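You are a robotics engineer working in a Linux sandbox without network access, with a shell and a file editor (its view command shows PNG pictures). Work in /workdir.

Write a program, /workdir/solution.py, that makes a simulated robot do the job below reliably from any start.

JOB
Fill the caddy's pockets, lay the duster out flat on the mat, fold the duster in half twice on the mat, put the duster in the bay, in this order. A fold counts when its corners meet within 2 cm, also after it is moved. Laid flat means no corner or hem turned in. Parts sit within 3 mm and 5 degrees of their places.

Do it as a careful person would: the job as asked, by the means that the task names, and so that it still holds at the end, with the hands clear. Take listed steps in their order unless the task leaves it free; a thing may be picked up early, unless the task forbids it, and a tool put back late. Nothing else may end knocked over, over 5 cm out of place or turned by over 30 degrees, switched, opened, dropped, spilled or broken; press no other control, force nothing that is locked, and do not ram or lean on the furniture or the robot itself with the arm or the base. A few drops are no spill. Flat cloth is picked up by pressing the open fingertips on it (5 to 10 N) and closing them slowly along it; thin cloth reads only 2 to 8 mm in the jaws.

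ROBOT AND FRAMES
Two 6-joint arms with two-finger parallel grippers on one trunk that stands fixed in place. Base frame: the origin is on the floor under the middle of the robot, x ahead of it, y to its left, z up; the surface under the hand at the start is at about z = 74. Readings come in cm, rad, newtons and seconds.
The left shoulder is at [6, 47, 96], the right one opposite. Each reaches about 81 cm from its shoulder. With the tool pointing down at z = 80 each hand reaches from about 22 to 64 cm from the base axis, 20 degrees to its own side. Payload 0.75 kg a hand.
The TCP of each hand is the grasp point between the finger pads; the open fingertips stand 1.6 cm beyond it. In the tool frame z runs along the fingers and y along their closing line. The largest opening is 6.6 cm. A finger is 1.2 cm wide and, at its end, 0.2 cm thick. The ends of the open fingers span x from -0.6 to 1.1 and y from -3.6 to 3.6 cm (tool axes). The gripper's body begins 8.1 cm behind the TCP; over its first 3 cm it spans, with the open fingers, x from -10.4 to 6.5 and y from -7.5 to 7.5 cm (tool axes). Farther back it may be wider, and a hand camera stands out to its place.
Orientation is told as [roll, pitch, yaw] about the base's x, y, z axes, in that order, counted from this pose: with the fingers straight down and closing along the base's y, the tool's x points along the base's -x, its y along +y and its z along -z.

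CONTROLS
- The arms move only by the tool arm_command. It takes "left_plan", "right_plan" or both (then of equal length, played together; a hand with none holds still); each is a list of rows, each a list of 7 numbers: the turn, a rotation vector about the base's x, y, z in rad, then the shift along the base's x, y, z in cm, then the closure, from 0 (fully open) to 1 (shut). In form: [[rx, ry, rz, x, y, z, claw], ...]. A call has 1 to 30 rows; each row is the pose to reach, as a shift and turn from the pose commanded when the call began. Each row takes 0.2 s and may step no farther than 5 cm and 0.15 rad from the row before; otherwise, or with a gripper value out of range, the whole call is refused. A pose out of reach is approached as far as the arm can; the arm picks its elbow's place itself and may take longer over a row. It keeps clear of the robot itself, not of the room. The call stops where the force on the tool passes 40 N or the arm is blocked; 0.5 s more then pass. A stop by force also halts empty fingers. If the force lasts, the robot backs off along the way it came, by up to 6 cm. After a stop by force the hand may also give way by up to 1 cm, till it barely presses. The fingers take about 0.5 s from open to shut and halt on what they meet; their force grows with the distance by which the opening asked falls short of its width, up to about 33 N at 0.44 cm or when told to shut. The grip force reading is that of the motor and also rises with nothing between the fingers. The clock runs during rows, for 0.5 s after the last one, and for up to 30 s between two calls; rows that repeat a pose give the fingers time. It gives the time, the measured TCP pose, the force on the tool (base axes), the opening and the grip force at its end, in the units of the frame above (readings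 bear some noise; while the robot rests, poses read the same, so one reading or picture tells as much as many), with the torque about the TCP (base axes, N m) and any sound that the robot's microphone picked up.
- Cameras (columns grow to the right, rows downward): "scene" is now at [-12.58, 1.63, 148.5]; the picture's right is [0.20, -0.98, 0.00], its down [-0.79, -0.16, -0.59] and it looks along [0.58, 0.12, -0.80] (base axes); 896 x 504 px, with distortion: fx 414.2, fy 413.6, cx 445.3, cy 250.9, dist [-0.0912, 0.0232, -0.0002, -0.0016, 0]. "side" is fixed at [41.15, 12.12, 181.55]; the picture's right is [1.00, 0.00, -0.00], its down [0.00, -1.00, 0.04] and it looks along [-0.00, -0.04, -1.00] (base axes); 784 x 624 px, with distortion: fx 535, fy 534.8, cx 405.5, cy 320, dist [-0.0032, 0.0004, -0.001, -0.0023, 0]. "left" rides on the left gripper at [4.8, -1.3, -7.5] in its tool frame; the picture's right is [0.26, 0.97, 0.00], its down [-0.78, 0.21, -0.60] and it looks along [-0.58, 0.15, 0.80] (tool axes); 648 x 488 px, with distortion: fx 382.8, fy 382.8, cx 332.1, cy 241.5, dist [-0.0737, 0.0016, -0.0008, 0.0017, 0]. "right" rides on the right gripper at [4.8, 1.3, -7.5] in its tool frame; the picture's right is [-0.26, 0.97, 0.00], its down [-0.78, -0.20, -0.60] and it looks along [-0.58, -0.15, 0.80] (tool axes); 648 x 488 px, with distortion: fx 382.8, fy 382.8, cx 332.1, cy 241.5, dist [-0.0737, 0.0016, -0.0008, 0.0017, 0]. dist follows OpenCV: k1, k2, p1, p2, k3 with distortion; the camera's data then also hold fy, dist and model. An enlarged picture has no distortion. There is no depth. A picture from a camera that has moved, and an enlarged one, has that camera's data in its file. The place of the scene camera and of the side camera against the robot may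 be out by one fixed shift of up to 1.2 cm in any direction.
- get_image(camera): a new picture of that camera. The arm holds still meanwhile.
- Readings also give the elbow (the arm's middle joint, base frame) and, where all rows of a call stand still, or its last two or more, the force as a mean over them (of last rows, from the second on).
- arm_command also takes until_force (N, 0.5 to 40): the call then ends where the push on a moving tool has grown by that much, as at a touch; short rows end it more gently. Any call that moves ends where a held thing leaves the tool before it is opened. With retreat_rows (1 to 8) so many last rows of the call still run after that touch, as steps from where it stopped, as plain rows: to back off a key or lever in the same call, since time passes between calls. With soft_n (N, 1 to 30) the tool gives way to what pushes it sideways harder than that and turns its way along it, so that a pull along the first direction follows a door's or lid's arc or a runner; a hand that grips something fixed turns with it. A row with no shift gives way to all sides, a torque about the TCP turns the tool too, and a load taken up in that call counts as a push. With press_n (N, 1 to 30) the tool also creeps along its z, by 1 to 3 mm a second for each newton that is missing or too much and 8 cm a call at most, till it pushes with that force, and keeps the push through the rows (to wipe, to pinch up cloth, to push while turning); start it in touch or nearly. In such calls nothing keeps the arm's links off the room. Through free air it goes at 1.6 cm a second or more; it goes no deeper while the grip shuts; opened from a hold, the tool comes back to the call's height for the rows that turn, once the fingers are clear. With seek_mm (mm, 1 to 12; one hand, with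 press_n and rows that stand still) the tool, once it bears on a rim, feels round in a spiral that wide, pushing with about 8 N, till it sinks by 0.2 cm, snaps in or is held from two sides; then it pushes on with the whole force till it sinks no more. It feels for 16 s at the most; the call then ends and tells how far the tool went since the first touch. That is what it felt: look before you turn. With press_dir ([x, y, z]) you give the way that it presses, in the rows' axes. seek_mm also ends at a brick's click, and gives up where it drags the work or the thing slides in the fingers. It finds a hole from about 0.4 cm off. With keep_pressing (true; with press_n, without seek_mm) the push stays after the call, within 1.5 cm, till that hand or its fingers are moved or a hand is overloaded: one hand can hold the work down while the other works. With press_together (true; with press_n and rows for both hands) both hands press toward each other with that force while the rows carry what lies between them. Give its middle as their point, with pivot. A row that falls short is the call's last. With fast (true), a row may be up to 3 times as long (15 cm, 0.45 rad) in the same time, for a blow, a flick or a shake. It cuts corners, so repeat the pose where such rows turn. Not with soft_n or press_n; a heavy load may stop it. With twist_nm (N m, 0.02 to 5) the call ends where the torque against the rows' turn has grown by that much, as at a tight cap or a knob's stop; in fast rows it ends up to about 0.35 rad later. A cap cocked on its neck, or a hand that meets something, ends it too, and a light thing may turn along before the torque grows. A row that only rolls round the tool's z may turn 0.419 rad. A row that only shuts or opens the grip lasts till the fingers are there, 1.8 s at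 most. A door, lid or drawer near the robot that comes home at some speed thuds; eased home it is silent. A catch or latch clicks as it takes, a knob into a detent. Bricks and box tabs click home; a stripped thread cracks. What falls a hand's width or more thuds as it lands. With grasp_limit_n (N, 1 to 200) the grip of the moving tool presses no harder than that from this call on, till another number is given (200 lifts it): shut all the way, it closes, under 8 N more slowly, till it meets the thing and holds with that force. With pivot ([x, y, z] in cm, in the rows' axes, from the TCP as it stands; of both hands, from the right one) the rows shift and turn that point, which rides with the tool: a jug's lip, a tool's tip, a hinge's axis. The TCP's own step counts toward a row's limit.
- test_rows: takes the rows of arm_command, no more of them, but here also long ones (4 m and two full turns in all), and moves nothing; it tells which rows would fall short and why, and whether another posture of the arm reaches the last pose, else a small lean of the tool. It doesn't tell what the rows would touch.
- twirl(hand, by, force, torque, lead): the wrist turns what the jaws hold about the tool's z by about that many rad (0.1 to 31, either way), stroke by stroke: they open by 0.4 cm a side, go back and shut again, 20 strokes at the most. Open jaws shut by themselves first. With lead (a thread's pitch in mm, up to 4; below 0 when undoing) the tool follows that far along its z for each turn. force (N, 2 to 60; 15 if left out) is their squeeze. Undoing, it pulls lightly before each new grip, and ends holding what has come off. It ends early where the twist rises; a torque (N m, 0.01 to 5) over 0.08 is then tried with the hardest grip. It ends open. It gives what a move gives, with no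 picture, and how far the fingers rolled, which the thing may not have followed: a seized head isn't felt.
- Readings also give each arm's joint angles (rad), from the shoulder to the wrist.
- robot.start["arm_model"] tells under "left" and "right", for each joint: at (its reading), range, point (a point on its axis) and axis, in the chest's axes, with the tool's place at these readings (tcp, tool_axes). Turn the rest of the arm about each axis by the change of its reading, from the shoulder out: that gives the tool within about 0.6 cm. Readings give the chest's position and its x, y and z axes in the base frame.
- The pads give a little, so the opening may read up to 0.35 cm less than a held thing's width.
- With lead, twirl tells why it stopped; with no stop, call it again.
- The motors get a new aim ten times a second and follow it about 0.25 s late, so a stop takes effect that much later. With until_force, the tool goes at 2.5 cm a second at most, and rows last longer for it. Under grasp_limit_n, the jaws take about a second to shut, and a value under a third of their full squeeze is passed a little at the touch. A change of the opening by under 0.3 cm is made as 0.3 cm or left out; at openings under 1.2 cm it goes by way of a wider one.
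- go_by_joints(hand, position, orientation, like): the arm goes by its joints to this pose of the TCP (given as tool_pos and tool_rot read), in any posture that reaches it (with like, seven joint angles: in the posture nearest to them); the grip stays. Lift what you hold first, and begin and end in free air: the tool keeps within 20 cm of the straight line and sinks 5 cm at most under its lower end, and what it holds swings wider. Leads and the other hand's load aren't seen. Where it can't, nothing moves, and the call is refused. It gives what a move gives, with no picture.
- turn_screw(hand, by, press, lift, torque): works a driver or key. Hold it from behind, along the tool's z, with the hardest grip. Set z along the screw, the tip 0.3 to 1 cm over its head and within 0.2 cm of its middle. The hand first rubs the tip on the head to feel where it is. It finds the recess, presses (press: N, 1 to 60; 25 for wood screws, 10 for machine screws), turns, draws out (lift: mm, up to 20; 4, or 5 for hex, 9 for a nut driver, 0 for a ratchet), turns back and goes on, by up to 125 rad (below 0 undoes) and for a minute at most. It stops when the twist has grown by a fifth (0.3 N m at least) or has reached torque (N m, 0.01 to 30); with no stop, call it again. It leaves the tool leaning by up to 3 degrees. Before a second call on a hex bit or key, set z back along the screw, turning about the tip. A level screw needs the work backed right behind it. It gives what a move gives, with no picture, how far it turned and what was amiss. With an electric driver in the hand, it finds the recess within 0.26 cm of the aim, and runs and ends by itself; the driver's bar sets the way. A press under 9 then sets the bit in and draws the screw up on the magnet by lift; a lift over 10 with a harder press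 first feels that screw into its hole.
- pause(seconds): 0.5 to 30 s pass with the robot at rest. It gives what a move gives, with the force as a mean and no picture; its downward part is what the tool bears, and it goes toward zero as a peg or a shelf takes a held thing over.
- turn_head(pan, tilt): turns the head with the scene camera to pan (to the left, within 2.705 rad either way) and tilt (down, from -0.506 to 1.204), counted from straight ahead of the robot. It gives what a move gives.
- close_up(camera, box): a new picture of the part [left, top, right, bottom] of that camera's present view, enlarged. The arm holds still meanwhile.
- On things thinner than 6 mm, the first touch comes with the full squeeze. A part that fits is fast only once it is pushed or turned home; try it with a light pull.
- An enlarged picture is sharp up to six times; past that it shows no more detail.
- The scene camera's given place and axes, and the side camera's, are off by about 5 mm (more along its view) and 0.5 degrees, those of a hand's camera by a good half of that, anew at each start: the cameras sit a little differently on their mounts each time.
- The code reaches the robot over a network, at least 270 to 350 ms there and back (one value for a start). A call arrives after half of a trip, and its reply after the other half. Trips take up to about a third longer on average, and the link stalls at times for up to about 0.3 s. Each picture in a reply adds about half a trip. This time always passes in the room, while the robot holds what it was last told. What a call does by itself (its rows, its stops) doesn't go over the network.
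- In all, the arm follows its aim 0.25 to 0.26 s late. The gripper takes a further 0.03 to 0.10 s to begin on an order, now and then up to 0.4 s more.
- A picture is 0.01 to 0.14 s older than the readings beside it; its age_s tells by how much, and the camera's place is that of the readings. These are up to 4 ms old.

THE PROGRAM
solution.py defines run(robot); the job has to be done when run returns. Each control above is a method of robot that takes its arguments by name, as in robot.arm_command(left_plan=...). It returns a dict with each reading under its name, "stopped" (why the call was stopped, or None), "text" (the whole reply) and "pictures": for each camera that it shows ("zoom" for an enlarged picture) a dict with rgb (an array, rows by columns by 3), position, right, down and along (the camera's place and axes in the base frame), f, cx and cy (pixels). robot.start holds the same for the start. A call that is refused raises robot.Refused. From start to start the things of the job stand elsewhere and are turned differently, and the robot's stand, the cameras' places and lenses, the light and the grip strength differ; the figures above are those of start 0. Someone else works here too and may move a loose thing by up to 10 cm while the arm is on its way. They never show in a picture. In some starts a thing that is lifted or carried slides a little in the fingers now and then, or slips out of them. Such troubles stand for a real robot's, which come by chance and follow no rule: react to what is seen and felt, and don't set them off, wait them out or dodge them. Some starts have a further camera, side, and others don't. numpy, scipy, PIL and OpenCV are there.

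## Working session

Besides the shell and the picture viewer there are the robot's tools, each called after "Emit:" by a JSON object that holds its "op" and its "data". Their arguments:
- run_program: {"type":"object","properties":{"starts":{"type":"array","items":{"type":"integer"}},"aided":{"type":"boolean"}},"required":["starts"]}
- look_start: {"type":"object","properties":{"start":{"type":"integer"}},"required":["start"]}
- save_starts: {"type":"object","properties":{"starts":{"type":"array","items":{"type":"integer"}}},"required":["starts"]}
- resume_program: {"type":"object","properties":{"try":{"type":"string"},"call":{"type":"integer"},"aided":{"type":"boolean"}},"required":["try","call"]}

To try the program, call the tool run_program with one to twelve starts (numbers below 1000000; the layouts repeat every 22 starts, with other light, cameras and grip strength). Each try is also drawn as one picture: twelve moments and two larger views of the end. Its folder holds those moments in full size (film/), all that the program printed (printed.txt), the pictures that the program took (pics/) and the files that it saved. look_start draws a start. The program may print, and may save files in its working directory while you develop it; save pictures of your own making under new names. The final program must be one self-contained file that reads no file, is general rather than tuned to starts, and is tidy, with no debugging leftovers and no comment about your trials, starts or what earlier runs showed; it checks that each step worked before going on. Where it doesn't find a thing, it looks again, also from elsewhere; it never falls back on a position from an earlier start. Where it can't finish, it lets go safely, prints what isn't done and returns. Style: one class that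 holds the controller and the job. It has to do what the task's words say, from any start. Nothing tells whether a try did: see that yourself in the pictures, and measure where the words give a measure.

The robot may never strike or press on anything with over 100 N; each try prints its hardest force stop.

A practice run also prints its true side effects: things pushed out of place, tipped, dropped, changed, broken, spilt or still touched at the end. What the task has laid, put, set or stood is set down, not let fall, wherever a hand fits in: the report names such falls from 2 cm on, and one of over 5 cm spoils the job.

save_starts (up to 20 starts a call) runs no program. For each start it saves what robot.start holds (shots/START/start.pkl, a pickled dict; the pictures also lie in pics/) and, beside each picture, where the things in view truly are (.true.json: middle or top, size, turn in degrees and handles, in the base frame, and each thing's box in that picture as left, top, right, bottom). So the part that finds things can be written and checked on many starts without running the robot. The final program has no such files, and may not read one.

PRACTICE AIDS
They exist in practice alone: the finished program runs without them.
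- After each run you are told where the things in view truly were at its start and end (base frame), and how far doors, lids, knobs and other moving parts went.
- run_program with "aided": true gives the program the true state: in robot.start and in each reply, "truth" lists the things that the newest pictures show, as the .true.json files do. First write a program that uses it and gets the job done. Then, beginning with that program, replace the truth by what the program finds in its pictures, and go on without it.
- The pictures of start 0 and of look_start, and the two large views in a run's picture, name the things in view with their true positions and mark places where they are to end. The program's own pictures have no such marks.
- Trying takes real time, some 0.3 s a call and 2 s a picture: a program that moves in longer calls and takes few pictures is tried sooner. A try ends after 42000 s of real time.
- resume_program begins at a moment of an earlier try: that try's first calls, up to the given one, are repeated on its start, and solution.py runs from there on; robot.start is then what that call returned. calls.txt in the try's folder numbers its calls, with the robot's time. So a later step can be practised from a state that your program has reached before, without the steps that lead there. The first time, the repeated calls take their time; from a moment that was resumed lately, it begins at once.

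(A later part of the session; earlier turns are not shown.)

```bash
cd /workdir; cat dev/u3.py; cat dev/g2.py; cat dev/ed.py; cat dev/build.py
```

```text
from pa import *
import traceback
seen_strip=job.is_strip; job.is_strip=lambda sh: sh.ok
V1={'O':((19,15.5,0),(14,11.5,0),(8,9.5,0),(1.5,4.5,0),(0,3.2,0),(0,1.,0)),
    'A':((25,15.5,0),(22,12.5,0),(14,11,0),(8.5,9,0),(1.5,4.5,0),(0,3.2,0),(0,1.,0)),
    'B':((25,15.5,.5),(22,12.5,.7),(14,11,.85),(8.5,9,.85),(3,5.5,.85),(1.5,3.5,.7),(1,1.,.3))}
HI=((24,16,.6),(21,12,.8),(12,9,1.1),(3.2,5.5,1.25),(1.5,3.2,1.1),(.6,1.3,.85))
V2={'F0':(((22,16,0),(19,12.5,.18),(7,8.5,.42),(1.5,3.4,.6),(0,1.2,.6)),0.),'F1':(HI,0.),'F+':(HI,.3),'F-':(HI,-.3)}
class U(P3):
    limit=3400; plan={}; far=None; pending=None; on_mat=0
    def time_spent(s): return 0. if time.time()-s.t0<s.limit else 1.
    def rng(s): return np.random.default_rng(s.n+start_no())
    def corners(s): return s.to_table(s.truth['duster']['own_corners'])
    def spread_of(s): C=s.corners(); return norm(C[:,None]-C[None]).max()
    def look(s,tag,c,r=13): s.tag='probe '+tag; s.scene(np.vstack([box(c,r,0.),box(c,r-3,5.)])); s.tag=None
    def err1(s,tag):
        C=s.corners(); E=[C[b]-C[a] for a,b in zip(s.far,s.near)]; s.log[-1]['err']=(tag,s.far,s.near); s.dump(); f=lambda v:'[%5.1f %5.1f %4.1f]'%tuple(v)
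        s.note('ER1 %-8s'%tag,*map(f,E),'top %.1f'%(s.truth['duster']['top_z']-74),*['%s t%.2f'%(f(C[k]-s.tip(h)),s.pose(h)[1][0,2]) for h,k in zip(SIDE,s.far) if s.tip(h)[2]<92]); return max(norm(e[:2]) for e in E)
    def rel(s,tag,pic=None):
        if pic is not None: s.look(tag,pic)
        C=s.corners(); o=C[s.order[0]]; s.log[-1]['err']=(tag,s.far,s.near); s.log[-1]['order']=s.order; s.dump()
        f=lambda v:'[%5.1f %5.1f %4.1f]'%tuple(v)
        s.note('ER4 %-8s'%tag,'max %.1f'%s.spread_of(),'top %.1f'%(s.truth['duster']['top_z']-74),*[f(C[k]-o) for k in s.order[1:]],'| z %.1f'%(o[2]-74),*['tip '+f(o-s.tip(h))+' r%.2f o%.2f'%(np.arcsin(s.pose(h)[1][1,2]),s.opening(h)) for h in (R_,) if s.tip(h)[2]<92])
        return s.spread_of()
    def call(s,c,**k):
        r=super().call(c,**k)
        if c=='go_by_joints' or 'out of reach' in r['text']: s.note('   REACH',c,[l for l in r['text'].split('\n') if 'reach' in l])
        return r
    def pinch(s,poses,*a,**k):
        ok=super().pinch(poses,*a,**k)
        if not ok: s.note('MISSED')
        return ok
    def open_further(s,d,passes): k=super().open_further(d,passes); s.note('PASS',k); return k
    def draw_onto_mat(s,sh): ok=super().draw_onto_mat(sh); s.note('PASS','draw' if ok else 'nodraw'); return ok
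    def label(s):
        C=s.corners(); o=np.argsort(-C[:,0]); s.far=sorted(o[:2],key=lambda k:-C[k,1]); s.near=sorted(o[2:],key=lambda k:-C[k,1]); s.order=[s.far[1],s.near[1],s.near[0],s.far[0]]
    def tilted(s,hold,end,pts):
        P={h:[] for h in SIDE}
        for (b,z,t),h in product(pts,SIDE):
            opts=[s.apart(hold,[(end+[b,0],z)],u)[h][0] for u in np.arange(t,-.01,-.05)]
            P[h].append(next((p for p in opts if reaches(s.arms[h],*tip_pose(at_height(p[0],p[1]),p[2])) and s.is_clear(*tip_pose(at_height(p[0],p[1]),p[2]),0.)),opts[0]))
        return P
    def lay1(s,hold,end,v,first):
        pts=V1[v]
        if first: s.hang_between(hold,end+[pts[0][0],0],15.5,speed=10)
        else: s.carry(s.apart(hold,[(end+[3,0],7.),(end+[11,0],16.)]),speed=12)
        s.carry(s.tilted(hold,end,pts[:1]),speed=10,rest=3)
        s.lay_down(s.tilted(hold,end,pts[1:]),10); s.look(v,end+[7,0],17); return s.err1(v+('1' if first else '2'))
    def fold_lengthwise(s,poses):
        s.note('FOLD1'); s.label()
        if not s.pinch(poses): s.put_back(*SIDE); return
        hold,end=Bag(facing=True),np.array([max(s.mat.centre[0]-14,34.),s.work_centre()[1]]); res={}
        for v in s.rng().permutation(list(V1)):
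            res[v]=s.lay1(hold,end,v,not res)
        best=min(res,key=res.get)
        if res[v]>res[best]+.3 and all(map(s.holds_cloth,SIDE)): s.lay1(hold,end,best,False)
        s.let_go(SIDE,np.array([-3.5,0])); s.laid=[end+[0,side*hold.width/2] for side in(1,-1)]; s.pending='fold1'
    def low_views(s,p):
        c=p.corners[0]
        for azs in((90,),(60,75),(165,150)):
            for az in azs:
                a=np.radians(az); spot=c if az<120 else p.corners[:2].mean(0)+[-3,0]; pose=tip_pose(at_height(spot+15*toward(a),2.8),tool_axes(a+np.pi,.7))
                if reaches(s.arms[L],*pose) and s.is_clear(*pose,FULL_GAP):
                    s.travel({L:[(pose[0]+10*UP,pose[1],FULL_GAP),pose]},speed=20,rest=3); s.tag='low %d'%az
                    w=hand_view(s.arms[L],Bag(view=s.frame[L],reading=s.reading(L))) if 0 else s.glance(L)
                    px=project(w,np.vstack([box(spot,4.5,0.),box(spot,4.5,3.)])); size=np.array(w.rgb.shape[1::-1]); lo=np.clip(px.min(0),0,size-40); hi=np.clip(px.max(0),lo+39,size)
                    s.grab(L,[int(v) for v in np.r_[lo,hi]]); s.log[-1]['order']=s.order; s.dump(); s.shift(L,10*UP); break
        s.tag=None; s.park(L)
    def see_shape(s):
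        sh=super().see_shape(); tag,s.pending=s.pending,None
        if tag=='fold1':
            e=s.err1(tag); s.note('  strip %.1f'%e,sh and (seen_strip(sh),s.is_on_mat(sh)))
            if sh: sh.ok=e<3.2 and has_shape(sh,CLOTH/2,CLOTH,2.6)
        elif tag=='drawn1': s.err1(tag)
        elif tag: s.rel(tag)
        elif sh: sh.ok=False
        if tag=='fold2':
            s.on_mat=s.spread_of(); s.note('  packet est %.1f'%corner_gap(sh),sh and s.is_on_mat(sh,1.5))
            if sh and s.on_mat<5: s.low_views(sh)
        return sh
    def draw_along(s,*a,**k):
        ok=super().draw_along(*a,**k); s.pending=getattr(s,'after_draw',None); return ok
    def lay_flat(s): s.after_draw=s.pending=None; return super().lay_flat()
    def fold_strip(s,sh): s.after_draw='drawn1'; return super().fold_strip(sh)
    def stow(s,p): s.after_draw='drawn2'; return super().stow(p)
    def is_neat(s,p): return p is not None and s.spread_of()<4.0
    def grip_across(s,sh):
        s.note('FOLD2',sh.centre,'%.0f'%np.degrees(sh.yaw)); ok=super().grip_across(sh); s.note('  GRIP',ok,s.opening(R_)); s.pending='drawn1'
        if ok: s.look('held',sh.centre,17); s.err1('held')
        return ok
    def back_out(s,h,gap=1.6,run=4.5):
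        place,axes=s.goal(h); s.travel({h:[(None,None,gap),(),(place-run*axes[:,2],),(place-run*axes[:,2]+5*UP,)]},speed=8); s.park(h)
    def lay2(s,end,v,first):
        pts,lean=V2[v]; P=[(end+[0,b],z,about_z(0.)@turn([r,0,0])@about_y(np.pi-lean),(0,1)) for b,z,r in pts]
        lead=[(s.tip(R_)[:2],11.,s.goal(R_)[1])] if first else [(end+[0,3],7.,tool_axes(0.,0.,.5),(0,1)),(end+[0,11],16.,tool_axes(0.,0.,.4),(0,1))]
        s.carry({R_:lead+P[:1]},speed=10,rest=3)
        if first: s.tag='probe hang'; s.scene(np.vstack([box(s.tip(R_),11,2.),box(s.tip(R_),11,17.)])); s.tag=None; s.rel('hang')
        s.lay_down({R_:P[1:]},10); return s.rel(v+('1' if first else '2'),end+[0,7])
    def fold_across(s):
        end=np.maximum(s.mat.centre-[9.5,12],[38,-18]); res={}; g=s.rng()
        for v in list(g.permutation(['F0','F1']))+[g.choice(['F+','F-'])]: res[v]=s.lay2(end,v,not res)
        best=min(res,key=res.get)
        if res[v]>res[best]+.3 and s.holds_cloth(R_): s.lay2(end,best,False)
        out=g.random()<.5; s.note('  release','back' if out else 'sweep')
        s.back_out(R_) if out else s.let_go([R_],np.array([0,-3.5]))
        s.laid=[end+[side*CLOTH/4,0] for side in(1,-1)]; s.pending='fold2'
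    def scoop(s,p):
        ok=super().scoop(p); s.note('SCOOP',ok); s.rel('scoop',p.centre); s.pending='noscoop'; return ok
    def lay_in_bay(s,packet):
        yaw,start=heading(s.caddy[1][:,0]),s.tip(R_)[:2]; end,back=s.bay_centre()+about_z(yaw)[:2,:2]@[.6,-5.7],across(toward(yaw)); g=s.rng()
        rolls=list(g.permutation([.1,.6])); path=((20,7.),(8,7.),(2.5,4.6),(0,1.7))
        for k,r in enumerate(rolls):
            ax=tool_axes(yaw,0.,r); mid=[end[0],max(start[1]-14,end[1]+25)]
            if k==0:
                s.carry({R_:[(start+[.2*(end[0]-start[0]),-3],4.,tool_axes(packet.yaw,0.,r/2),back),(mid,6.,ax,back)]},speed=10); s.rel('led%.1f'%r,np.array(mid)+[0,6])
            else:
                s.carry({R_:[(end+4*back,8.,ax,back),(end+11*back,18.,ax,back),(end+36*back,17.,ax,back)]},speed=14,rest=2); s.lay_down({R_:[(end+31*back,11.,ax,back),(end+25*back,7.,ax,back)]},10)
            s.lay_down({R_:[(end+b*back,z,ax,back) for b,z in path]},9); s.rel('B%.1f/%d'%(r,k+1),s.bay_centre())
        s.let_go([R_],-2.*back); s.after_draw=None
    def see_in_bay(s):
        s.tag='bay'; d=super().see_in_bay(); s.tag=None; s.rel('bay'); s.pending=None
        if d: s.note('  bay est %.1f'%corner_gap(d),d.sides,d.blunt,d.centre-s.bay_centre(),'%.0f'%np.degrees(d.yaw),'over %.1f'%(np.abs((d.outline-s.bay_centre())@s.caddy[1][:2,:2])-BAY_HALF).max())
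        return d
    def cycle(s):
        for bad in range(3):
            try:
                for p in iter(s.fold_twice,None):
                    ok=s.stow(p) is not None; s.rel('end',s.bay_centre()); s.note('RESULT',ok,'mat %.1f bay %.1f'%(s.on_mat,s.spread_of()))
                break
            except Exception:
                traceback.print_exc(file=s.out); s.out.flush(); s.travel({h:[(None,None,4.)] for h in SIDE}); s.park(*SIDE)
        s.note('END')
job.CORNER_GAP=3.
def main(j):
    setup(j); ok=j.fill_caddy(); j.note('PARTS',ok)
    if ok: j.cycle()
from u3 import *
G0=((21,17.5,.95),(20.5,14,1.),(11,9.8,1.),(3.2,5.5,1.2),(2.2,3.2,.9),(1.8,1.3,.5))
class H(U):
    def views(s,azs=(100,65),c=None):
        c=s.corners().mean(0)[:2] if c is None else c
        for az in azs:
            for a in np.radians([az,az+10,az+20]):
                pose=tip_pose(at_height(c+12*toward(a),1.4),tool_axes(a+np.pi,.7))
                if reaches(s.arms[L],*pose) and s.is_clear(*pose,FULL_GAP):
                    s.travel({L:([(pose[0]+8*UP,pose[1],FULL_GAP)] if s.tip(L)[2]>TABLE+9 else [])+[pose]},speed=22,rest=2); s.tag='low %d'%np.degrees(a)
                    w=hand_view(s.arms[L],Bag(view=s.frame[L],reading=s.reading(L))) if 0 else s.glance(L)
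                    px=project(w,np.vstack([box(c,4.5,0.),box(c,4.5,3.)])); size=np.array(w.rgb.shape[1::-1]); lo=np.clip(px.min(0),0,size-40); hi=np.clip(px.max(0),lo+39,size)
                    s.tag='zoom %d'%np.degrees(a); s.grab(L,[int(v) for v in np.r_[lo,hi]]); s.log[-1]['order']=s.order; s.log[-1]['err']=('',s.far,s.near); s.dump(); break
        s.tag=None; s.travel({L:[(s.goal(L)[0]+[-3,8,9],)]},speed=22)
    def pts(s,end,pts,lean=0.,yaw=0.): return [(end+[0,b],z,tool_axes(yaw,lean,r),(0,1)) for b,z,r in pts]
    def lay(s,end,pts,tag,first=False,watch=False,speed=10,**k):
        P=s.pts(end,pts,**k)
        lead=[(s.tip(R_)[:2],11.,s.goal(R_)[1])] if first else [(end+[0,3],7.,tool_axes(0.,0.,.5),(0,1)),(end+[0,10],17.,tool_axes(0.,0.,.6),(0,1))]
        s.carry({R_:lead+P[:1]},speed=10,rest=3); s.rel(' hang')
        for p in P[1:]:
            s.lay_down({R_:[p]},speed)
            if watch: s.rel('  h%.1f'%p[1],s.tip(R_)[:2]+[0,4])
        return s.rel(tag,end+[0,8])
def strip_state(j,f='/workdir/runs/096_start5/s275.pkl'):
    j.restore(f); j.n=0; j.log=[]; j.pending=None; j.after_draw=None; j.began=time.monotonic(); sh=j.see_shape(); j.rel('strip'); return sh
def main(j):
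    sh=strip_state(j); j.grip_across(sh); j.pending=None; j.save('held.pkl')
    end=np.maximum(j.mat.centre-[9.5,15],[38,-18])
    j.lay(end,G0,'G1',True,True); j.views(); j.save('g1.pkl')
    j.lay(end,G0,'G2'); j.views()
    at=j.pose(R_); j.back_out(R_,2.,4.); j.rel('free',end+[0,7]); j.save('free.pkl')
    j.travel({R_:[(at[0]-5*at[1][:,2]+4*UP,at[1],4.5),(at[0]-4*at[1][:,2],),(at[0]+.3*UP,)]},rest=1); j.correct({R_:at}); j.gather({R_:0.}); j.take_up([R_]); j.rel('regrip',end+[0,7])
def sub(f,a,b,n=1):
    s=open(f).read(); assert s.count(a)==n,(f,a[:60],s.count(a)); open(f,'w').write(s.replace(a,b))
def between(f,a,b,new):
    s=open(f).read(); i=s.index(a); k=s.index(b,i) if b else len(s); open(f,'w').write(s[:i]+new+s[k:])
A,B,C,D,E,F=[f'/workdir/src/{n}.py' for n in('a_geom','b_cloth','c_parts','d_ctrl','e_caddy','f_duster')]
import glob
src=''.join(open(f).read() for f in sorted(glob.glob('/workdir/src/[a-z]_*.py')))
open('/workdir/dev/job.py','w').write(src)
```

```bash
cd /workdir; cat dev/pa.py; ls dev | tr '\n' ' '; ls runs | tail -20; cat dev/t49.py
```

```text
from cl3 import *
TN=dict(zip([p.name for p in PARTS],['small screw pot','spare push switch','spare lock relay','fuse case','pocket torch','pocket line tester','lens cleaner bottle']))
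class P3(D3):
    def tr(s,p):
        t=s.truth.get(TN[p.name]); return t and f"true {s.to_table(t['centre'])[:2]} foot {t['foot_top_z'][0]-74:.1f} yaw {t['yaw']} tilt {t['tilt']}"
    def survey(s):
        s.tag='survey'; ok=super().survey(); s.log[-1]['found']=dict(s.found); s.log[-1]['caddy']=s.caddy; s.dump(); s.save(f's{s.n}.pkl')
        s.note('SURVEY',''.join('S' if s.is_seated(p) else '-' if p.name not in s.found else 'u' if s.found[p.name][1][2,2]>.9 else 'F' for p in PARTS),s.caddy and s.caddy[0][:2])
        for p in PARTS:
            t=s.truth.get(TN[p.name])
            if t and (p.name not in s.found or t['tilt']>3 or norm(placed(s.found[p.name],p.height/2*UP)-s.to_table(t['centre']))>.3): s.note('   !!',p.name,s.found.get(p.name,[0])[0],s.tr(p))
        return ok
    def move_part(s,pl):
        s.note('MOVE',pl.part.name,pl.hand,'seat' if pl.rim else 'aside',f'cost {pl.cost:.1f} lean {np.degrees(np.arcsin(-pl.grip[1][2,0])):.0f} w {pl.width}',s.found[pl.part.name][0][:2],pl.target[0][:2]); s.tag='pick '+pl.part.name; super().move_part(pl)
    def pick(s,pl):
        h=super().pick(pl); s.note('  picked',h,pl.held and pl.held[0]-undone(pl.grip)[0],s.opening(pl.hand),s.tr(pl.part)); s.tag='put '+pl.part.name; return h
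    def check_hold(s,pl,v):
        held=pl.held; h=super().check_hold(pl,v); s.log[-1].update(held=held,held2=pl.held,caddy=s.caddy,hand=pl.hand); s.dump(); return h
    def put(s,pl,*a):
        ok=super().put(pl,*a); s.note('  put',ok,s.opening(pl.hand)); return ok
    def recognise(s,v,h):
        old=set(s.found); super().recognise(v,h)
        if s.log[-1]['cam']!='scene': s.note('  handlook',set(s.found)-old)
__pycache__ all.py b_044.py build.py byv.py cal.pkl cl.py cl2.py cl3.py corner.py crep.py dbg.py ear.py ed.py f1tab.py f_044.py f_052.py f_078.py f_089.py f_old.py fake.py full.py g1.py g2.py job.py job_050.py job_052.py last.py lib.py mk.py multi.py nf.py pa.py pick.py pk.py ps.py pv.py pv2.py q1.py q10.py q11.py q2.py q3.py q4.py q5.py q6.py q7.py q8.py q9.py r1.py r10.py r2.py r3.py r4.py r5.py r6.py r7.py r8.py r9.py rep.py sel.py sf.py sheet.py show.sh smoke.py src_093 src_095 src_096 src_096a st2.py states.py t1.py t10.py t11.py t12.py t13.py t14.py t15.py t16.py t17.py t18.py t19.py t2.py t20.py t21.py t22.py t23.py t24.py t25.py t26.py t27.py t28.py t29.py t3.py t30.py t31.py t32.py t4.py t40.py t41.py t42.py t43.py t44.py t45.py t46.py t47.py t48.py t49.py t5.py t6.py t7.py t8.py t9.py tipdata.py u1.py u2.py u2_old.py u3.py v1.py v2.py vis0.py w1.py w2.py w3.py w4.py w5.py w6.py w7.py w8.py w9.py x1.py x2.py x3.py x4.py y1.py z1.py z2.py z3.py z4.py 095_start16
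095_start3
095_start5
095_start6
095_start7
095_start8
095_start9
096_start0
096_start1
096_start10
096_start13
096_start14
096_start16
096_start3
096_start5
096_start6
096_start7
096_start8
096_start9
097_start5
import sys; sys.path.insert(0,'/workdir/dev')
from dbg import *
def samples(runs):
  for r in runs:
    for e in loadlog(r):
      if str(e['tag']).startswith(('low','zoom')) and 'order' in e: yield r,e
def hems(v,c):
    side=level(across(unit(c[:2]-v.place[:2]))); U,W=np.arange(-5,3.5,.04),np.arange(3.2,-1.2,-.02)
    P=at_height(c,0.)+U[None,:,None]*side+W[:,None,None]*UP
    rgb=sample(v.rgb,project(v,P),0.)
    light=np.log(ndimage.gaussian_filter(rgb[...,0]+rgb[...,1],(.8,1.5))+12)
    drop=np.roll(light,2,0)-np.roll(light,-2,0)
    sm=ndimage.gaussian_filter(rgb,(1,1.5,0)); r,g,b=np.moveaxis(sm,-1,0)
    cloth=(r>.85*g)&(r-b>.12*(r+g+b)*.7+3)
    pk=(drop==ndimage.maximum_filter1d(drop,13,0))&(drop>.16)&np.roll(cloth,2,0)&np.roll(cloth,-2,0)
    return U,W,rgb,pk,cloth,side
if __name__=='__main__':
  ims=[]
  for r,e in samples(sys.argv[1:]):
    v=getview(e); C=totable(e,e['truth']['duster']['own_corners']); c=C.mean(0); U,W,rgb,pk,cloth,side=hems(v,c)
    im=np.clip(rgb[:,:,::-1]*1.2,0,255).astype(np.uint8); o=im.copy(); o[pk]=(255,0,255); o[cloth^ndimage.binary_erosion(cloth)]=(255,255,0)
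    im=cv2.resize(np.hstack([im,o]),None,fx=2.1,fy=1.3,interpolation=cv2.INTER_NEAREST)
    cv2.putText(im,f"{r} {e['n']} {e['tag']} {norm(C[:,None]-C[None]).max():.1f}",(3,14),0,.5,(255,255,255),1); ims.append(im)
  ims+=[ims[0]*0]*(len(ims)%2)
  cv2.imwrite('v/s.png',np.vstack([np.hstack(ims[i:i+2]) for i in range(0,len(ims),2)]))
```

```bash
cd /workdir; sed -n 258,270p src/f_duster.py; cat dev/t45.py dev/t48.py; for s in 5 8 9; do echo == $s; grep -v "^$" runs/096_start$s/printed.txt | tail -60 | cut -c1-200; done
```

```text
                if grip:
                    return hand, grip.pose
        return None

    def apart(self, hold, lines, roll=0.0):
        """Waypoints for both hands at the ends of level lines (centre, height, and heading if not along y)."""
        paths, lean = {hand: [] for hand in SIDE}, float(np.interp(hold.width, [12, 22], [0.75, 0.3]))
        for (centre, height, *line), hand in product(lines, SIDE):
            line = line[0] if line else np.pi / 2
            axes = tool_axes(line - np.pi * (hand == LEFT), lean) if hold.facing else tool_axes(line - np.pi / 2)
            paths[hand].append((centre + SIDE[hand] * hold.width / 2 * toward(line), height, about_y(-roll) @ axes))
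        return paths

import sys; sys.path.insert(0,'/workdir/dev')
from fake import *
from u3 import *
Fake.Refused=ValueError
log=loadlog('052_start10'); 
for e in log:
    if e['tag'] in('duster','bay') : print(e['n'],e['tag'],e.get('err'),end='; ')
j,r,E=fake(U,10,'052_start10',[304]); j.truth=E[304]['truth']; j.locate_caddy=lambda:True
rb,out=j.robot,j.out; j.restore('/workdir/runs/052_start10/s304.pkl'); j.robot=rb; j.out=out; j.save=lambda *a:None; j.n=0; j.log=[]; j.pending=None
j.posture={h:j.state[h+'_joint angles'] for h in SIDE}; j.frame[L]=j.frame['scene']
sh=j.see_shape(); flat=Bag(**vars(sh)); flat.corners=square(j.work_centre(),CLOTH/2); flat.yaw=0.; flat.centre=j.work_centre()
j.fold_lengthwise(j.first_fold_pinches(flat)); sh=j.see_shape(); j.fold_strip(sh); p=j.see_shape()
p.corners=square(j.mat.centre+[-9,-5],7.3); p.centre=p.corners.mean(0); j.low_views(p); j.scoop(p); j.lay_in_bay(p); j.see_in_bay()
print(open('log.txt').read())
import sys; sys.path.insert(0,'/workdir/dev')
from fake import *
import importlib
M=importlib.import_module(sys.argv[1])
Fake.Refused=ValueError
j,r,E=fake(M.H,5,'096_start5',[275]); j.truth=E[275]['truth']; j.locate_caddy=lambda:True; j.save=lambda *a:None
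M.main(j); print(open('log.txt').read())
== 5
== 8
== 9
```

```bash
cd /workdir; for s in 5 8 9 0; do echo == $s; grep -v "^$" runs/096_start$s/log.txt | tail -52 | cut -c1-170; done
```

```text
== 5
[193|p43|t408|r1236]   up l [45.26  8.37 75.07] o=0.22 g=30.1 r [33.29 -6.14 75.19] o=0.15 g=30.4
[196|p43|t414|r1273]   width 22.6
[200|p43|t422|r1326]   down l [57.57 10.76 75.12] o=0.22 r [ 57.35 -10.05  74.96] o=0.15
[205|p43|t433|r1366] PASS rough
[206|p44|t433|r1368] LOOK 0.94 at [ -3.86 -12.27] [29.11 29.01 27.83 27.46] -3 [0.13 0.56 0.5  0.44] 1.83 0.10 true 0.93 top 1.4 [28.3, 29.0, 28.8, 27.4, 41.5, 38.8]
[209|p44|t441|r1385]   at l e=[-0.07 -0.03 -0.06] lean=-1 F=1.6 r e=[-0.16 -0.01  0.1 ] lean=-1 F=1.3
[211|p44|t446|r1413]   up l [33.5  12.29 75.36] o=0.22 g=30.0 r [33.55 -7.09 75.08] o=0.0 g=23.5
[214|p44|t451|r1444]   at r e=[-0.09 -0.09 -0.07] lean=-1 F=1.3
[217|p44|t458|r1492]   up r [33.99 -6.79 74.81] o=0.22 g=30.5
[219|p44|t463|r1540]   width 19.7
[223|p44|t473|r1619]   down l [34.98 20.79 75.86] o=0.22 r [35.47  2.69 74.96] o=0.21
[227|p44|t482|r1679] PASS hem
[228|p45|t482|r1682] LOOK 1.00 at [-3.89 -4.05] [29.53 29.52 29.16 29.22] -3 [0.38 0.06 0.58 0.22] 0.67 0.02 true 1.0 top 0.7 [29.5, 28.9, 29.7, 28.7, 41.6, 41.0]
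[231|p45|t490|r1697]   at l e=[ 0.12 -0.14  0.08] lean=-1 F=1.9
[233|p45|t496|r1718] PASS draw
[234|p46|t496|r1721] LOOK 1.01 at [-2.98 -2.65] [29.25 29.31 29.17 29.9 ] -3 [0.51 0.06 0.52 0.3 ] 0.77 0.01 true 0.99 top 0.7 [29.6, 28.6, 29.5, 29.0, 41.6, 41.0]
[234|p46|t496|r1721] FOLD1
[237|p46|t505|r1740]   at l e=[-0.17  0.   -0.13] lean=16 F=1.2 r e=[-0.   -0.03  0.  ] lean=16 F=1.8
[239|p46|t511|r1796]   up l [47.6  24.3  75.38] o=0.22 g=29.8 r [46.36 -1.15 74.31] o=0.22 g=30.1
[247|p47|t524|r1940] ER1 O1       [ -1.4   1.1 -0.3] [ -0.6   0.4 -0.4] top 4.1 [ 11.5   0.7 -0.8] t-0.01 [ 10.7  -1.8 -1.5] t-0.01
[256|p48|t540|r2122] ER1 A2       [ -0.9   0.6 -0.3] [ -1.1   0.3 -0.5] top 4.3 [ 11.0   1.1 -1.2] t-0.00 [ 11.2  -1.8 -1.6] t-0.00
[265|p49|t556|r2325] ER1 B2       [ -0.2   0.7 -0.4] [ -0.1   0.6 -0.3] top 2.9 [ 12.6   0.8 -0.3] t0.13 [ 11.2  -2.1 -0.1] t0.28
[269|p50|t566|r2363] LOOK 0.52 at [-9.02 -2.26] [15.14 29.74 14.98 29.65] -3 [0.39 0.77 0.46 0.19] 0.64 0.01 true 0.51 top 1.2 [0.6, 28.9, 0.9, 28.8, 29.5, 28.2]
[269|p50|t566|r2363] ER1 fold1    [ -0.2   0.7 -0.5] [ -0.1   0.6 -0.2] top 1.2
[269|p50|t566|r2363]   strip 0.7 (True, True)
[272|p50|t574|r2379]   at r e=[-0.    0.08  0.02] lean=6 F=1.6
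[275|p51|t582|r2419] LOOK 0.52 at [-10.02 -16.6 ] [15.19 29.75 14.61 30.08] 2 [0.6  0.74 0.29 0.2 ] 0.62 0.02 true 0.52 top 1.1 [0.6, 29.2, 0.9, 29.1, 29.8, 28.5]
[275|p51|t582|r2419] ER1 drawn1   [ -0.2   0.7 -0.5] [  0.0   0.6 -0.2] top 1.1
[275|p51|t582|r2419] FOLD2 [40.4  -2.43] 2
[278|p51|t591|r2438]   at r e=[-0.04  0.05  0.01] lean=-1 F=1.5
[283|p51|t624|r2716]   up r [34.02 -2.84 74.84] o=0.48 g=5.8
[287|p51|t632|r2750]   at r e=[0.2  0.34 0.37] lean=-1 F=2.9
[289|p51|t637|r2779]   up r [40.02 -2.69 75.42] o=0.42 g=29.7
[289|p51|t637|r2779]   GRIP True 0.42
[290|p52|t637|r2783] ER1 held     [ -0.3   0.6 -0.7] [  0.0   0.2 -0.2] top 4.7 [  6.5 -12.6 -0.6] t-0.04
[292|p53|t643|r2822] ER4 hang     max 5.4 top 18.2 [  0.8   1.7 -0.1] [  2.3   1.9  1.2] [  3.1   3.6  2.5] | z 3.7 tip [  4.6  -2.3 -12.5] r1.20 o0.41
[298|p54|t652|r2876] ER4 F11      max 2.9 top 3.1 [ -2.6   0.0 -0.4] [ -1.1   2.4  0.2] [ -1.8   2.0  1.1] | z 0.5 tip [  5.8  11.6 -0.4] r0.83 o0.41
[304|p55|t665|r2965] ER4 F02      max 3.2 top 4.2 [ -2.5  -0.4  0.2] [ -1.2   2.0  0.0] [ -2.3   2.0  0.9] | z 0.1 tip [  5.9  11.5 -2.4] r0.58 o0.38
[311|p56|t678|r3053] ER4 F+2      max 5.5 top 4.8 [ -2.3   1.9  1.0] [  0.4   5.5  0.0] [ -0.7   5.3  0.6] | z 0.1 tip [  6.5   7.5 -3.0] r0.83 o0.36
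[318|p57|t693|r3144] ER4 F12      max 6.7 top 3.1 [  0.5   2.4  0.7] [  2.1   6.4  0.0] [  0.9   6.1  0.5] | z 0.1 tip [  2.9   7.2 -1.1] r0.84 o0.36
[318|p57|t693|r3144]   release back
[321|p58|t701|r3169] LOOK 0.26 at [-10.24  -6.71] [15.44 15.18 15.04 14.59] 7 [1.63 0.16 0.76 0.09] 1.20 0.14 true 0.26 top 2.9 [2.6, 4.5, 1.4, 6.3, 6.8, 3.8]
[321|p58|t701|r3169] ER4 fold2    max 6.8 top 2.9 [  0.4   2.4  0.8] [  2.1   6.5  0.0] [  0.8   6.2  0.5] | z 0.1
[321|p58|t701|r3169]   packet est 5.5 True
[322|p59|t701|r3171] LOOK 0.26 at [-10.24  -6.71] [15.43 15.2  15.05 14.58] 7 [1.63 0.17 0.77 0.08] 1.20 0.14 true 0.26 top 2.9 [2.6, 4.5, 1.4, 6.3, 6.8, 3.8]
[322|p59|t701|r3172] pair (np.float64(0.69), np.float64(-1.0))
[325|p59|t712|r3211]   at l e=[ 0.22 -0.05  0.17] lean=40 F=2.8 r e=[0.06 0.11 0.13] lean=40 F=3.8
[327|p59|t718|r3262]   up l [35.33 12.16 76.09] o=0.25 g=30.5 r [36.4   1.35 75.51] o=0.34 g=30.4
[329|p59|t723|r3300]   width 11.9
[333|p59|t732|r3377]   down l [35.74  5.95 76.21] o=0.25 r [35.87 -5.39 75.87] o=0.29
[336|p59|t741|r3438] PASS rough
[336|p59|t741|r3438] END
== 8
[272|p47|t605|r2615]   up l [29.35 17.64 75.91] o=0.0 g=26.2 r [27.99 -2.15 74.96] o=0.23 g=32.4
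[275|p47|t610|r2646]   at l e=[-0.09  0.16 -0.06] lean=-1 F=1.4
[278|p47|t617|r2701]   up l [30.03 17.26 75.61] o=0.23 g=33.2
[281|p47|t624|r2749]   width 22.1
[285|p47|t632|r2821]   down l [30.38 16.93 75.8 ] o=0.23 r [30.76 -3.63 75.16] o=0.19
[289|p47|t642|r2859] PASS hem
[290|p48|t642|r2861] LOOK 1.01 at [-2.76 -1.91] [29.43 29.61 29.61 29.11] 3 [0.12 0.46 0.06 0.2 ] 0.49 0.04 true 1.0 top 1.1 [28.7, 28.8, 29.2, 29.6, 41.8, 40.5]
[290|p48|t642|r2861] FOLD1
[293|p48|t650|r2874]   at l e=[ 0.13 -0.15  0.17] lean=16 F=1.7 r e=[-0.18  0.09  0.06] lean=16 F=1.9
[295|p48|t656|r2907]   up l [42.03 19.51 75.61] o=0.19 g=32.9 r [42.92 -5.51 75.  ] o=0.19 g=32.7
[303|p49|t669|r2994] ER1 O1       [  0.1   0.5 -0.9] [ -1.0  -0.0 -0.3] top 3.5 [ 10.9   1.6 -0.3] t-0.00 [ 11.4  -1.8 -1.1] t0.01
[312|p50|t686|r3115] ER1 B2       [  0.4   0.6 -0.9] [  0.2   0.5 -0.4] top 3.2 [ 12.2   0.9  0.6] t0.13 [ 10.5  -2.8 -1.0] t0.29
[321|p51|t703|r3244] ER1 A2       [  0.4   0.5 -1.0] [ -0.9   0.1 -0.2] top 3.5 [ 10.7   1.4 -0.3] t-0.01 [ 11.1  -2.0 -1.3] t0.00
[325|p52|t713|r3279] LOOK 0.49 at [-7.46 -2.17] [14.68 29.93 13.75 29.73] 0 [0.37 0.71 0.07 0.27] 0.68 0.06 true 0.52 top 1.8 [28.9, 1.2, 29.3, 0.8, 29.4, 28.8]
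[325|p52|t713|r3279] ER1 fold1    [  0.4   0.5 -1.0] [ -0.8   0.1 -0.2] top 1.8
[325|p52|t713|r3279]   strip 0.8 (True, True)
[328|p52|t721|r3294]   at r e=[ 0.04  0.01 -0.01] lean=-1 F=2.1
[331|p53|t728|r3334] LOOK 0.49 at [ -7.71 -11.72] [14.7  29.99 13.61 29.91] 1 [0.5  0.74 0.23 0.2 ] 0.65 0.06 true 0.51 top 1.8 [29.1, 1.1, 29.6, 0.8, 29.7, 29.0]
[331|p53|t728|r3334] ER1 drawn1   [  0.3   0.6 -0.9] [ -0.8   0.1 -0.2] top 1.8
[331|p53|t728|r3334] FOLD2 [37.89 -2.6 ] 1
[334|p53|t736|r3356]   at r e=[-0.02  0.08 -0.03] lean=-1 F=1.0
[336|p53|t743|r3396]   up r [31.66 -2.75 75.01] o=0.42 g=32.8
[340|p53|t751|r3424]   at r e=[-0.02 -0.08  0.07] lean=-1 F=1.7
[342|p53|t756|r3458]   up r [37.58 -2.98 75.53] o=0.3 g=33.2
[342|p53|t756|r3458]   GRIP True 0.3
[343|p54|t756|r3463] ER1 held     [  0.5   0.3 -1.0] [ -0.6  -0.3 -0.1] top 5.6 [  6.2 -10.9 -1.2] t-0.04
[345|p55|t761|r3522] ER4 hang     max 4.6 top 18.0 [ -0.1   1.9  0.1] [  1.1   2.4  1.0] [  1.3   3.9  2.1] | z 3.8 tip [  2.3   0.2 -12.4] r0.94 o0.30
[351|p56|t770|r3639] ER4 F11      max 1.8 top 3.3 [ -0.9   1.1 -0.3] [ -0.6   1.1  0.7] [ -1.2   0.6  1.2] | z 0.4 tip [  5.9  10.8 -0.9] r0.85 o0.30
[357|p57|t782|r3789] ER4 F02      max 2.4 top 5.5 [ -1.2   1.4 -0.5] [ -1.4   1.9  0.2] [ -1.8   1.4  0.8] | z 0.6 tip [  7.0   9.7 -2.2] r0.59 o0.30
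[364|p58|t796|r3945] ER4 F-2      max 1.9 top 3.8 [ -1.1   0.7 -0.1] [ -0.9   0.7  0.5] [ -1.5   0.2  1.1] | z 0.2 tip [  2.5  12.0 -1.2] r0.78 o0.30
[364|p58|t796|r3945]   release sweep
[367|p59|t803|r3968] LOOK 0.25 at [-10.03  -8.66] [14.87 14.82 13.47 15.62] 21 [0.4  0.71 0.98 0.2 ] 0.78 0.13 true 0.25 top 3.4 [1.9, 1.0, 0.6, 1.3, 1.2, 1.4]
[367|p59|t803|r3968] ER4 fold2    max 1.9 top 3.4 [ -1.1   0.7 -0.1] [ -0.9   0.7  0.5] [ -1.4   0.2  1.2] | z 0.2
[367|p59|t803|r3968]   packet est 2.6 True
[380|p64|t831|r4031]   at r e=[-0.    0.05 -0.06] lean=-1 F=1.8
[382|p64|t841|r4122]   up r [37.09 -4.11 75.79] o=0.23 g=32.5
[385|p64|t849|r4147] SCOOP False
[386|p65|t849|r4149] ER4 scoop    max 1.7 top 3.0 [ -1.0   0.7 -0.1] [ -0.7   0.7  0.6] [ -1.2   0.3  1.1] | z 0.2
[387|p66|t849|r4151] LOOK 0.25 at [-11.09  -8.45] [14.7  14.69 14.08 15.06] 19 [0.19 0.6  1.03 0.17] 0.75 0.08 true 0.25 top 3.0 [1.7, 0.8, 0.8, 1.2, 1.2, 1.3]
[387|p66|t849|r4151] ER4 noscoop  max 1.7 top 3.0 [ -1.0   0.7 -0.1] [ -0.7   0.7  0.6] [ -1.2   0.3  1.1] | z 0.2
[391|p67|t859|r4168]   at r e=[0.07 0.1  0.1 ] lean=-1 F=1.8
[393|p67|t869|r4238]   up r [35.87 -3.92 75.18] o=0.38 g=33.2
[393|p67|t869|r4238] SCOOP True
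[394|p68|t869|r4244] ER4 scoop    max 1.7 top 3.1 [ -1.0   0.8 -0.1] [ -0.7   0.9  0.6] [ -1.2   0.5  1.1] | z 0.2 tip [  3.0  12.9 -1.0] r0.03 o0.38
[396|p69|t873|r4289] ER4 led0.1   max 1.8 top 8.4 [ -0.8   1.0 -0.1] [ -0.5   1.2  0.3] [ -1.2   1.0  0.9] | z 0.2 tip [  5.0  10.1 -6.6] r0.08 o0.38
[401|p70|t880|r4394] ER4 B0.1/1   max 2.1 top 3.7 [ -0.6   1.0 -0.1] [ -0.5   1.1  0.8] [ -1.2   1.0  1.4] | z 0.6 tip [  7.6  11.3 -1.2] r0.10 o0.38
[409|p71|t897|r4591] ER4 B0.6/2   max 1.8 top 3.1 [ -0.4   0.8  0.0] [  0.2   0.7  0.7] [ -0.8   0.6  1.5] | z 0.5 tip [  7.4  11.4 -1.3] r0.60 o0.38
[415|p72|t910|r4626] ER4 bay      max 1.8 top 2.1 [ -0.4   0.8  0.0] [  0.2   0.7  0.7] [ -0.8   0.7  1.5] | z 0.5
[415|p72|t910|r4626]   bay est 2.9 [15.24 15.29 15.21 15.12] [0.12 0.48 0.45 0.13] [0.26 0.15] -5 over -0.7
[416|p73|t910|r4628] ER4 end      max 1.8 top 2.1 [ -0.4   0.8  0.0] [  0.2   0.7  0.7] [ -0.8   0.7  1.5] | z 0.5
[416|p73|t910|r4628] RESULT True mat 1.9 bay 1.8
[416|p73|t910|r4628] END
== 9
[222|p44|t452|r1631] ER1 B2       [ -0.4   0.2 -0.1] [ -0.3  -0.2 -0.1] top 2.8 [ 12.6   1.8 -1.0] t0.24 [ 12.0  -1.9 -0.9] t0.18
[231|p45|t467|r1765] ER1 A2       [ -0.8   0.3 -0.1] [ -0.5  -0.2 -0.1] top 3.4 [ 11.7   1.9 -1.5] t-0.00 [ 10.9  -1.8 -1.4] t-0.01
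[240|p46|t484|r1911] ER1 B2       [ -0.4   0.1 -0.1] [ -0.4  -0.4 -0.2] top 2.7 [ 12.6   1.8 -1.0] t0.23 [ 12.1  -1.8 -0.6] t0.18
[243|p47|t492|r1950] LOOK 0.52 at [0.39 1.73] [15.34 29.67 14.78 29.76] 1 [0.34 0.48 0.59 0.6 ] 0.61 0.02 true 0.51 top 1.6 [29.2, 0.6, 29.7, 0.3, 29.6, 29.3]
[243|p47|t492|r1950] ER1 fold1    [ -0.3   0.1 -0.1] [ -0.4  -0.4 -0.2] top 1.6
[243|p47|t492|r1950]   strip 0.6 (False, True)
[243|p47|t492|r1950] FOLD2 [40.06 -4.28] 1
[246|p47|t500|r1968]   at r e=[-0.01 -0.18 -0.07] lean=-1 F=1.9
[248|p47|t507|r2030]   up r [33.43 -4.8  74.79] o=0.21 g=32.2
[252|p47|t515|r2079]   at r e=[-0.04  0.04 -0.16] lean=-1 F=1.3
[254|p47|t520|r2133]   up r [39.65 -4.55 75.27] o=0.32 g=31.9
[254|p47|t520|r2133]   GRIP True 0.32
[255|p48|t520|r2139] ER1 held     [ -0.3   0.4 -0.2] [ -0.1  -0.4 -0.3] top 6.8 [  3.8 -11.6 -0.9] t-0.04
[257|p49|t524|r2181] ER4 hang     max 5.2 top 21.2 [  0.5   0.9 -0.4] [ -0.8   3.1 -1.3] [  1.6   4.9  0.3] | z 5.0 tip [  2.9  -2.4 -11.9] r0.21 o0.32
[262|p50|t531|r2259] ER4 F01      max 3.6 top 4.2 [  0.2   1.2  0.2] [ -2.4   2.0  0.7] [  1.0   1.2  0.0] | z 0.1 tip [  2.3  11.1 -1.1] r0.60 o0.32
[269|p51|t544|r2391] ER4 F12      max 2.3 top 3.4 [  0.1   0.9  0.2] [ -1.5   1.8  0.1] [ -0.3   1.1  0.5] | z 0.1 tip [  3.3  11.4 -0.4] r0.85 o0.32
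[276|p52|t558|r2517] ER4 F+2      max 2.0 top 4.0 [  0.3   0.6  0.2] [ -1.2   1.6  0.1] [  0.0   0.9  0.5] | z 0.1 tip [  5.3  10.8 -1.2] r0.69 o0.32
[276|p52|t558|r2517]   release back
[280|p53|t567|r2547] LOOK 0.26 at [-1.73 -8.37] [15.83 14.7  14.15 16.09] 13 [1.11 1.1  1.36 0.78] 1.01 0.21 true 0.25 top 3.6 [1.0, 0.7, 1.8, 1.3, 0.6, 2.0]
[280|p53|t567|r2547] ER4 fold2    max 2.0 top 3.6 [  0.3   0.6  0.2] [ -1.2   1.6  0.2] [ -0.1   0.9  0.5] | z 0.1
[280|p53|t567|r2547]   packet est 3.4 True
[293|p58|t592|r2615]   at r e=[0.05 0.13 0.12] lean=-1 F=2.2
[295|p58|t597|r2655]   up r [ 39.42 -18.9   76.07] o=0.27 g=32.4
[298|p58|t604|r2679] SCOOP False
[299|p59|t604|r2681] ER4 scoop    max 2.0 top 3.4 [  0.2   0.6  0.2] [ -1.1   1.7  0.1] [  0.2   0.4  0.5] | z 0.1
[300|p60|t604|r2683] LOOK 0.26 at [-2.88 -8.24] [16.28 15.02 12.55 16.3 ] 13 [1.55 1.2  1.11 0.16] 1.06 0.20 true 0.25 top 3.4 [0.7, 0.7, 1.7, 1.9, 0.4, 2.0]
[300|p60|t604|r2683] ER4 noscoop  max 2.0 top 3.4 [  0.2   0.6  0.2] [ -1.1   1.7  0.1] [  0.2   0.4  0.5] | z 0.1
[304|p61|t612|r2706]   at r e=[0.01 0.08 0.05] lean=-1 F=2.1
[306|p61|t617|r2738]   up r [ 38.13 -19.08  75.81] o=0.32 g=13.2
[306|p61|t617|r2738] SCOOP True
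[307|p62|t617|r2741] ER4 scoop    max 2.1 top 3.7 [  0.2   0.7  0.3] [ -1.2   1.7  0.1] [  0.2   0.4  0.5] | z 0.1 tip [  3.5  13.0 -1.7] r0.03 o0.32
[309|p63|t620|r2764] ER4 led0.6   max 5.2 top 7.5 [  0.2   0.7  0.3] [ -1.0   1.8  0.3] [  2.9  -1.7  0.0] | z 0.1 tip [  3.4  11.6 -6.2] r0.59 o0.27
[314|p64|t627|r2812] ER4 B0.6/1   max 6.0 top 3.1 [  0.2   0.8  0.2] [ -0.9   1.4  0.4] [  3.4  -2.8 -0.1] | z 0.6 tip [  3.2  14.1 -1.1] r0.60 o0.34
[322|p65|t642|r2921] ER4 B0.1/2   max 5.6 top 4.1 [  0.4   1.2  0.2] [ -0.8   1.9  0.3] [  3.7  -1.4  0.0] | z 0.5 tip [  3.9  11.9 -1.4] r0.10 o0.23
[327|p66|t653|r2952] ER4 bay      max 5.7 top 3.9 [  0.4   1.2  0.3] [ -0.8   1.9  0.4] [  3.8  -1.4  0.0] | z 0.5
[327|p66|t653|r2952]   bay est inf [16.98 15.29 13.39 17.29] [3.78 0.13 0.29 0.11] [0.15 0.34] 0 over -0.8
[328|p67|t653|r2954] ER4 end      max 5.7 top 3.9 [  0.4   1.2  0.3] [ -0.8   1.9  0.4] [  3.8  -1.4  0.0] | z 0.5
[328|p67|t653|r2954] RESULT False mat 2.0 bay 5.7
[331|p70|t653|r2961] LOOK 0.32 at [  5.22 -47.41] [14.06 18.14 19.33 16.79] -3 [2.96 0.09 3.16 0.27] 4.97 0.47 true 0.27 top 3.9 [4.0, 1.3, 1.4, 5.7, 4.3, 2.1]
[331|p70|t653|r2971] pair None
[334|p70|t671|r3010]   at r e=[ 0.03 -0.11  0.61] lean=-1 F=16.5
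[336|p70|t676|r3058]   up r [ 50.94 -50.2   75.87] o=0.25 g=19.4
[340|p70|t689|r3129]   down r [ 33.38 -12.79  75.84] o=0.23
[343|p70|t696|r3159] PASS trail
[344|p71|t696|r3162] LOOK 0.47 at [ 2.65 -0.39] [26.56 26.28 13.94 24.7 ] -10 [0.12 0.91 3.49 0.11] 1.68 0.96 true 0.46 top 4.2 [18.9, 17.6, 25.6, 18.7, 32.5, 8.4]
[344|p71|t696|r3162] pair (np.float64(0.77), np.float64(-1.0))
[347|p71|t705|r3185]   at l e=[ 0.06 -0.12  0.21] lean=40 F=2.9 r e=[-0.02  0.13 -0.07] lean=40 F=3.2
[349|p71|t715|r3271]   up l [36.88  3.33 75.18] o=0.23 g=32.7 r [ 33.45 -15.51  76.02] o=0.25 g=32.0
[352|p71|t722|r3314]   width 22.1
[356|p71|t730|r3369]   down l [34.33 11.   75.31] o=0.23 r [ 34.68 -11.08  75.52] o=0.25
[359|p71|t738|r3411] PASS rough
[359|p71|t738|r3411] END
== 0
[172|p46|t398|r1224]   up l [46.64 17.14 75.52] o=0.42 g=32.3 r [35.42 12.72 74.64] o=0.53 g=33.3
[182|p46|t414|r1363]   width 29.9
[186|p46|t422|r1421]   down l [53.37 22.32 75.01] o=0.4 r [53.06 -6.44 74.94] o=0.46
[190|p46|t432|r1463] PASS rough
[191|p47|t432|r1465] LOOK 0.54 at [  1.41 -10.77] [18.62 29.51 22.86 20.08] -41 [0.89 1.53 0.37 1.57] 1.83 0.72 true 0.51 top 4.8 [22.6, 15.7, 28.4, 8.1, 25.9, 29.0]
[191|p47|t432|r1466] pair (np.float64(0.67), np.float64(-1.0))
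[194|p47|t442|r1490]   at l e=[0.01 0.04 0.02] lean=-1 F=0.9 r e=[-0.1   0.05 -0.14] lean=-22 F=2.7
[199|p47|t468|r1677]   up l [53.03 20.03 75.27] o=0.5 g=33.0 r [41.41  6.26 77.5 ] o=0.19 g=33.1
[201|p47|t473|r1732]   width 20.0
[205|p47|t481|r1813]   down l [32.56 13.22 75.69] o=0.48 r [32.45 -5.34 74.83] o=0.19
[210|p47|t492|r1888] PASS rough
[211|p48|t492|r1890] LOOK 0.75 at [-10.22 -12.59] [21.86 25.89 25.95 29.16] 4 [0.35 0.74 0.03 3.51] 2.36 0.26 true 0.75 top 2.2 [25.4, 18.3, 27.4, 16.6, 36.0, 26.6]
[211|p48|t492|r1890] pair (np.float64(0.94), np.float64(1.0))
[215|p48|t505|r1928]   at l e=[-0.   -0.01 -0.02] lean=-25 F=1.6 r e=[-0.16  0.11 -0.05] lean=40 F=3.2
[217|p48|t510|r1972]   up l [48.94 -5.   74.3 ] o=0.29 g=13.0 r [29.75 -5.64 75.61] o=0.22 g=32.6
[221|p48|t519|r2053]   width 24.9
[225|p48|t528|r2143]   down l [53.21 17.37 75.1 ] o=0.27 r [52.92 -6.3  75.03] o=0.22
[229|p48|t537|r2206] PASS rough
[230|p49|t537|r2208] LOOK 0.97 at [ -5.87 -12.22] [29.85 29.56 28.67 27.99] -1 [2.42 0.57 0.52 0.23] 1.76 0.06 true 0.95 top 2.2 [25.6, 24.5, 28.3, 29.8, 40.0, 36.1]
[233|p49|t545|r2231]   at l e=[-0.1   0.21 -0.07] lean=-1 F=2.3 r e=[-0.19 -0.23 -0.15] lean=-1 F=2.2
[236|p49|t552|r2299]   up l [31.72 16.41 75.55] o=0.14 g=33.4 r [31.44 -4.1  74.98] o=0.14 g=33.0
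[240|p49|t560|r2365]   width 25.7
[244|p49|t570|r2426]   down l [35.54 27.51 75.75] o=0.14 r [35.88  3.52 74.64] o=0.16
[248|p49|t579|r2484] PASS hem
[249|p50|t579|r2486] LOOK 0.89 at [-6.21 -3.24] [30.64 29.81 23.07 29.97] -15 [2.72 0.91 1.38 1.25] 1.90 0.31 true 0.88 top 3.4 [26.2, 25.4, 23.0, 28.2, 41.4, 30.6]
[252|p50|t588|r2521]   at l e=[-0.09  0.1  -0.05] lean=-1 F=2.0 r e=[-0.1   0.22 -0.01] lean=6 F=1.1
[255|p50|t596|r2576]   up l [33.69 28.1  76.1 ] o=0.22 g=33.1 r [34.01  6.53 74.73] o=0.0 g=25.9
[258|p50|t601|r2606]   at r e=[-0.14  0.06  1.69] lean=6 F=-0.2
[260|p50|t606|r2635]   up r [34.32  6.33 75.24] o=0.0 g=23.7
[263|p50|t611|r2664]   at r e=[-0.42 -0.74  1.83] lean=6 F=0.3
[265|p50|t615|r2695]   up r [34.78  5.97 74.08] o=0.0 g=25.9
[265|p50|t615|r2695] MISSED
[265|p50|t615|r2695]   down l [33.96 27.88 76.4 ] o=0.22 r [34.78  5.97 74.08] o=0.0
[269|p50|t630|r2752] PASS turn
[270|p51|t630|r2753] LOOK 0.94 at [-7.11 -3.31] [31.96 30.72 23.99 29.64] -13 [2.75 2.81 0.64 0.89] 2.19 0.26 true 0.94 top 2.0 [25.8, 25.6, 22.6, 27.1, 40.7, 29.9]
[273|p51|t640|r2777]   at l e=[-0.02 -0.04 -0.08] lean=-1 F=1.4 r e=[-0.07  0.3  -0.09] lean=-1 F=1.2
[276|p51|t647|r2825]   up l [33.01 26.79 75.92] o=0.22 g=32.9 r [31.34  6.7  74.83] o=0.16 g=33.0
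[279|p51|t653|r2856]   width 22.9
[283|p51|t662|r2912]   down l [35.58 26.2  75.82] o=0.22 r [35.69  5.3  74.77] o=0.16
[288|p51|t673|r2964] PASS hem
[289|p52|t673|r2966] LOOK 0.91 at [-5.63 -4.02] [30.72 27.59 25.95 30.95] -9 [2.83 0.93 2.22 1.89] 3.38 0.31 true 0.91 top 2.0 [26.2, 25.7, 20.8, 26.6, 41.4, 27.1]
[292|p52|t683|r2991]   at l e=[-0.07  0.04 -0.06] lean=-1 F=1.5 r e=[ 0.03  0.2  -0.05] lean=9 F=0.4
[297|p52|t710|r3171]   up l [32.98 25.69 76.17] o=0.22 g=32.6 r [34.77  6.27 74.83] o=0.34 g=33.1
[299|p52|t716|r3210]   width 20.9
[303|p52|t724|r3272]   down l [57.58 13.54 74.84] o=0.22 r [58.48 -5.63 75.35] o=0.34
[308|p52|t736|r3335] PASS turn
[309|p53|t736|r3337] LOOK 0.63 at [  1.56 -16.08] [25.18 19.32 20.86 31.77] 6 [0.36 2.56 0.2  4.64] 2.83 0.53 true 0.61 top 2.9 [18.5, 16.2, 16.9, 25.6, 29.4, 24.5]
[312|p53|t743|r3358]   at l e=[-0.03 -0.12  0.17] lean=9 F=0.0
[315|p53|t757|r3458]   up l [59.41 14.35 75.14] o=0.22 g=32.7
[319|p53|t768|r3555]   down l [38.69 26.28 75.5 ] o=0.22
[323|p53|t777|r3600] PASS trail
[323|p53|t777|r3600] END
```

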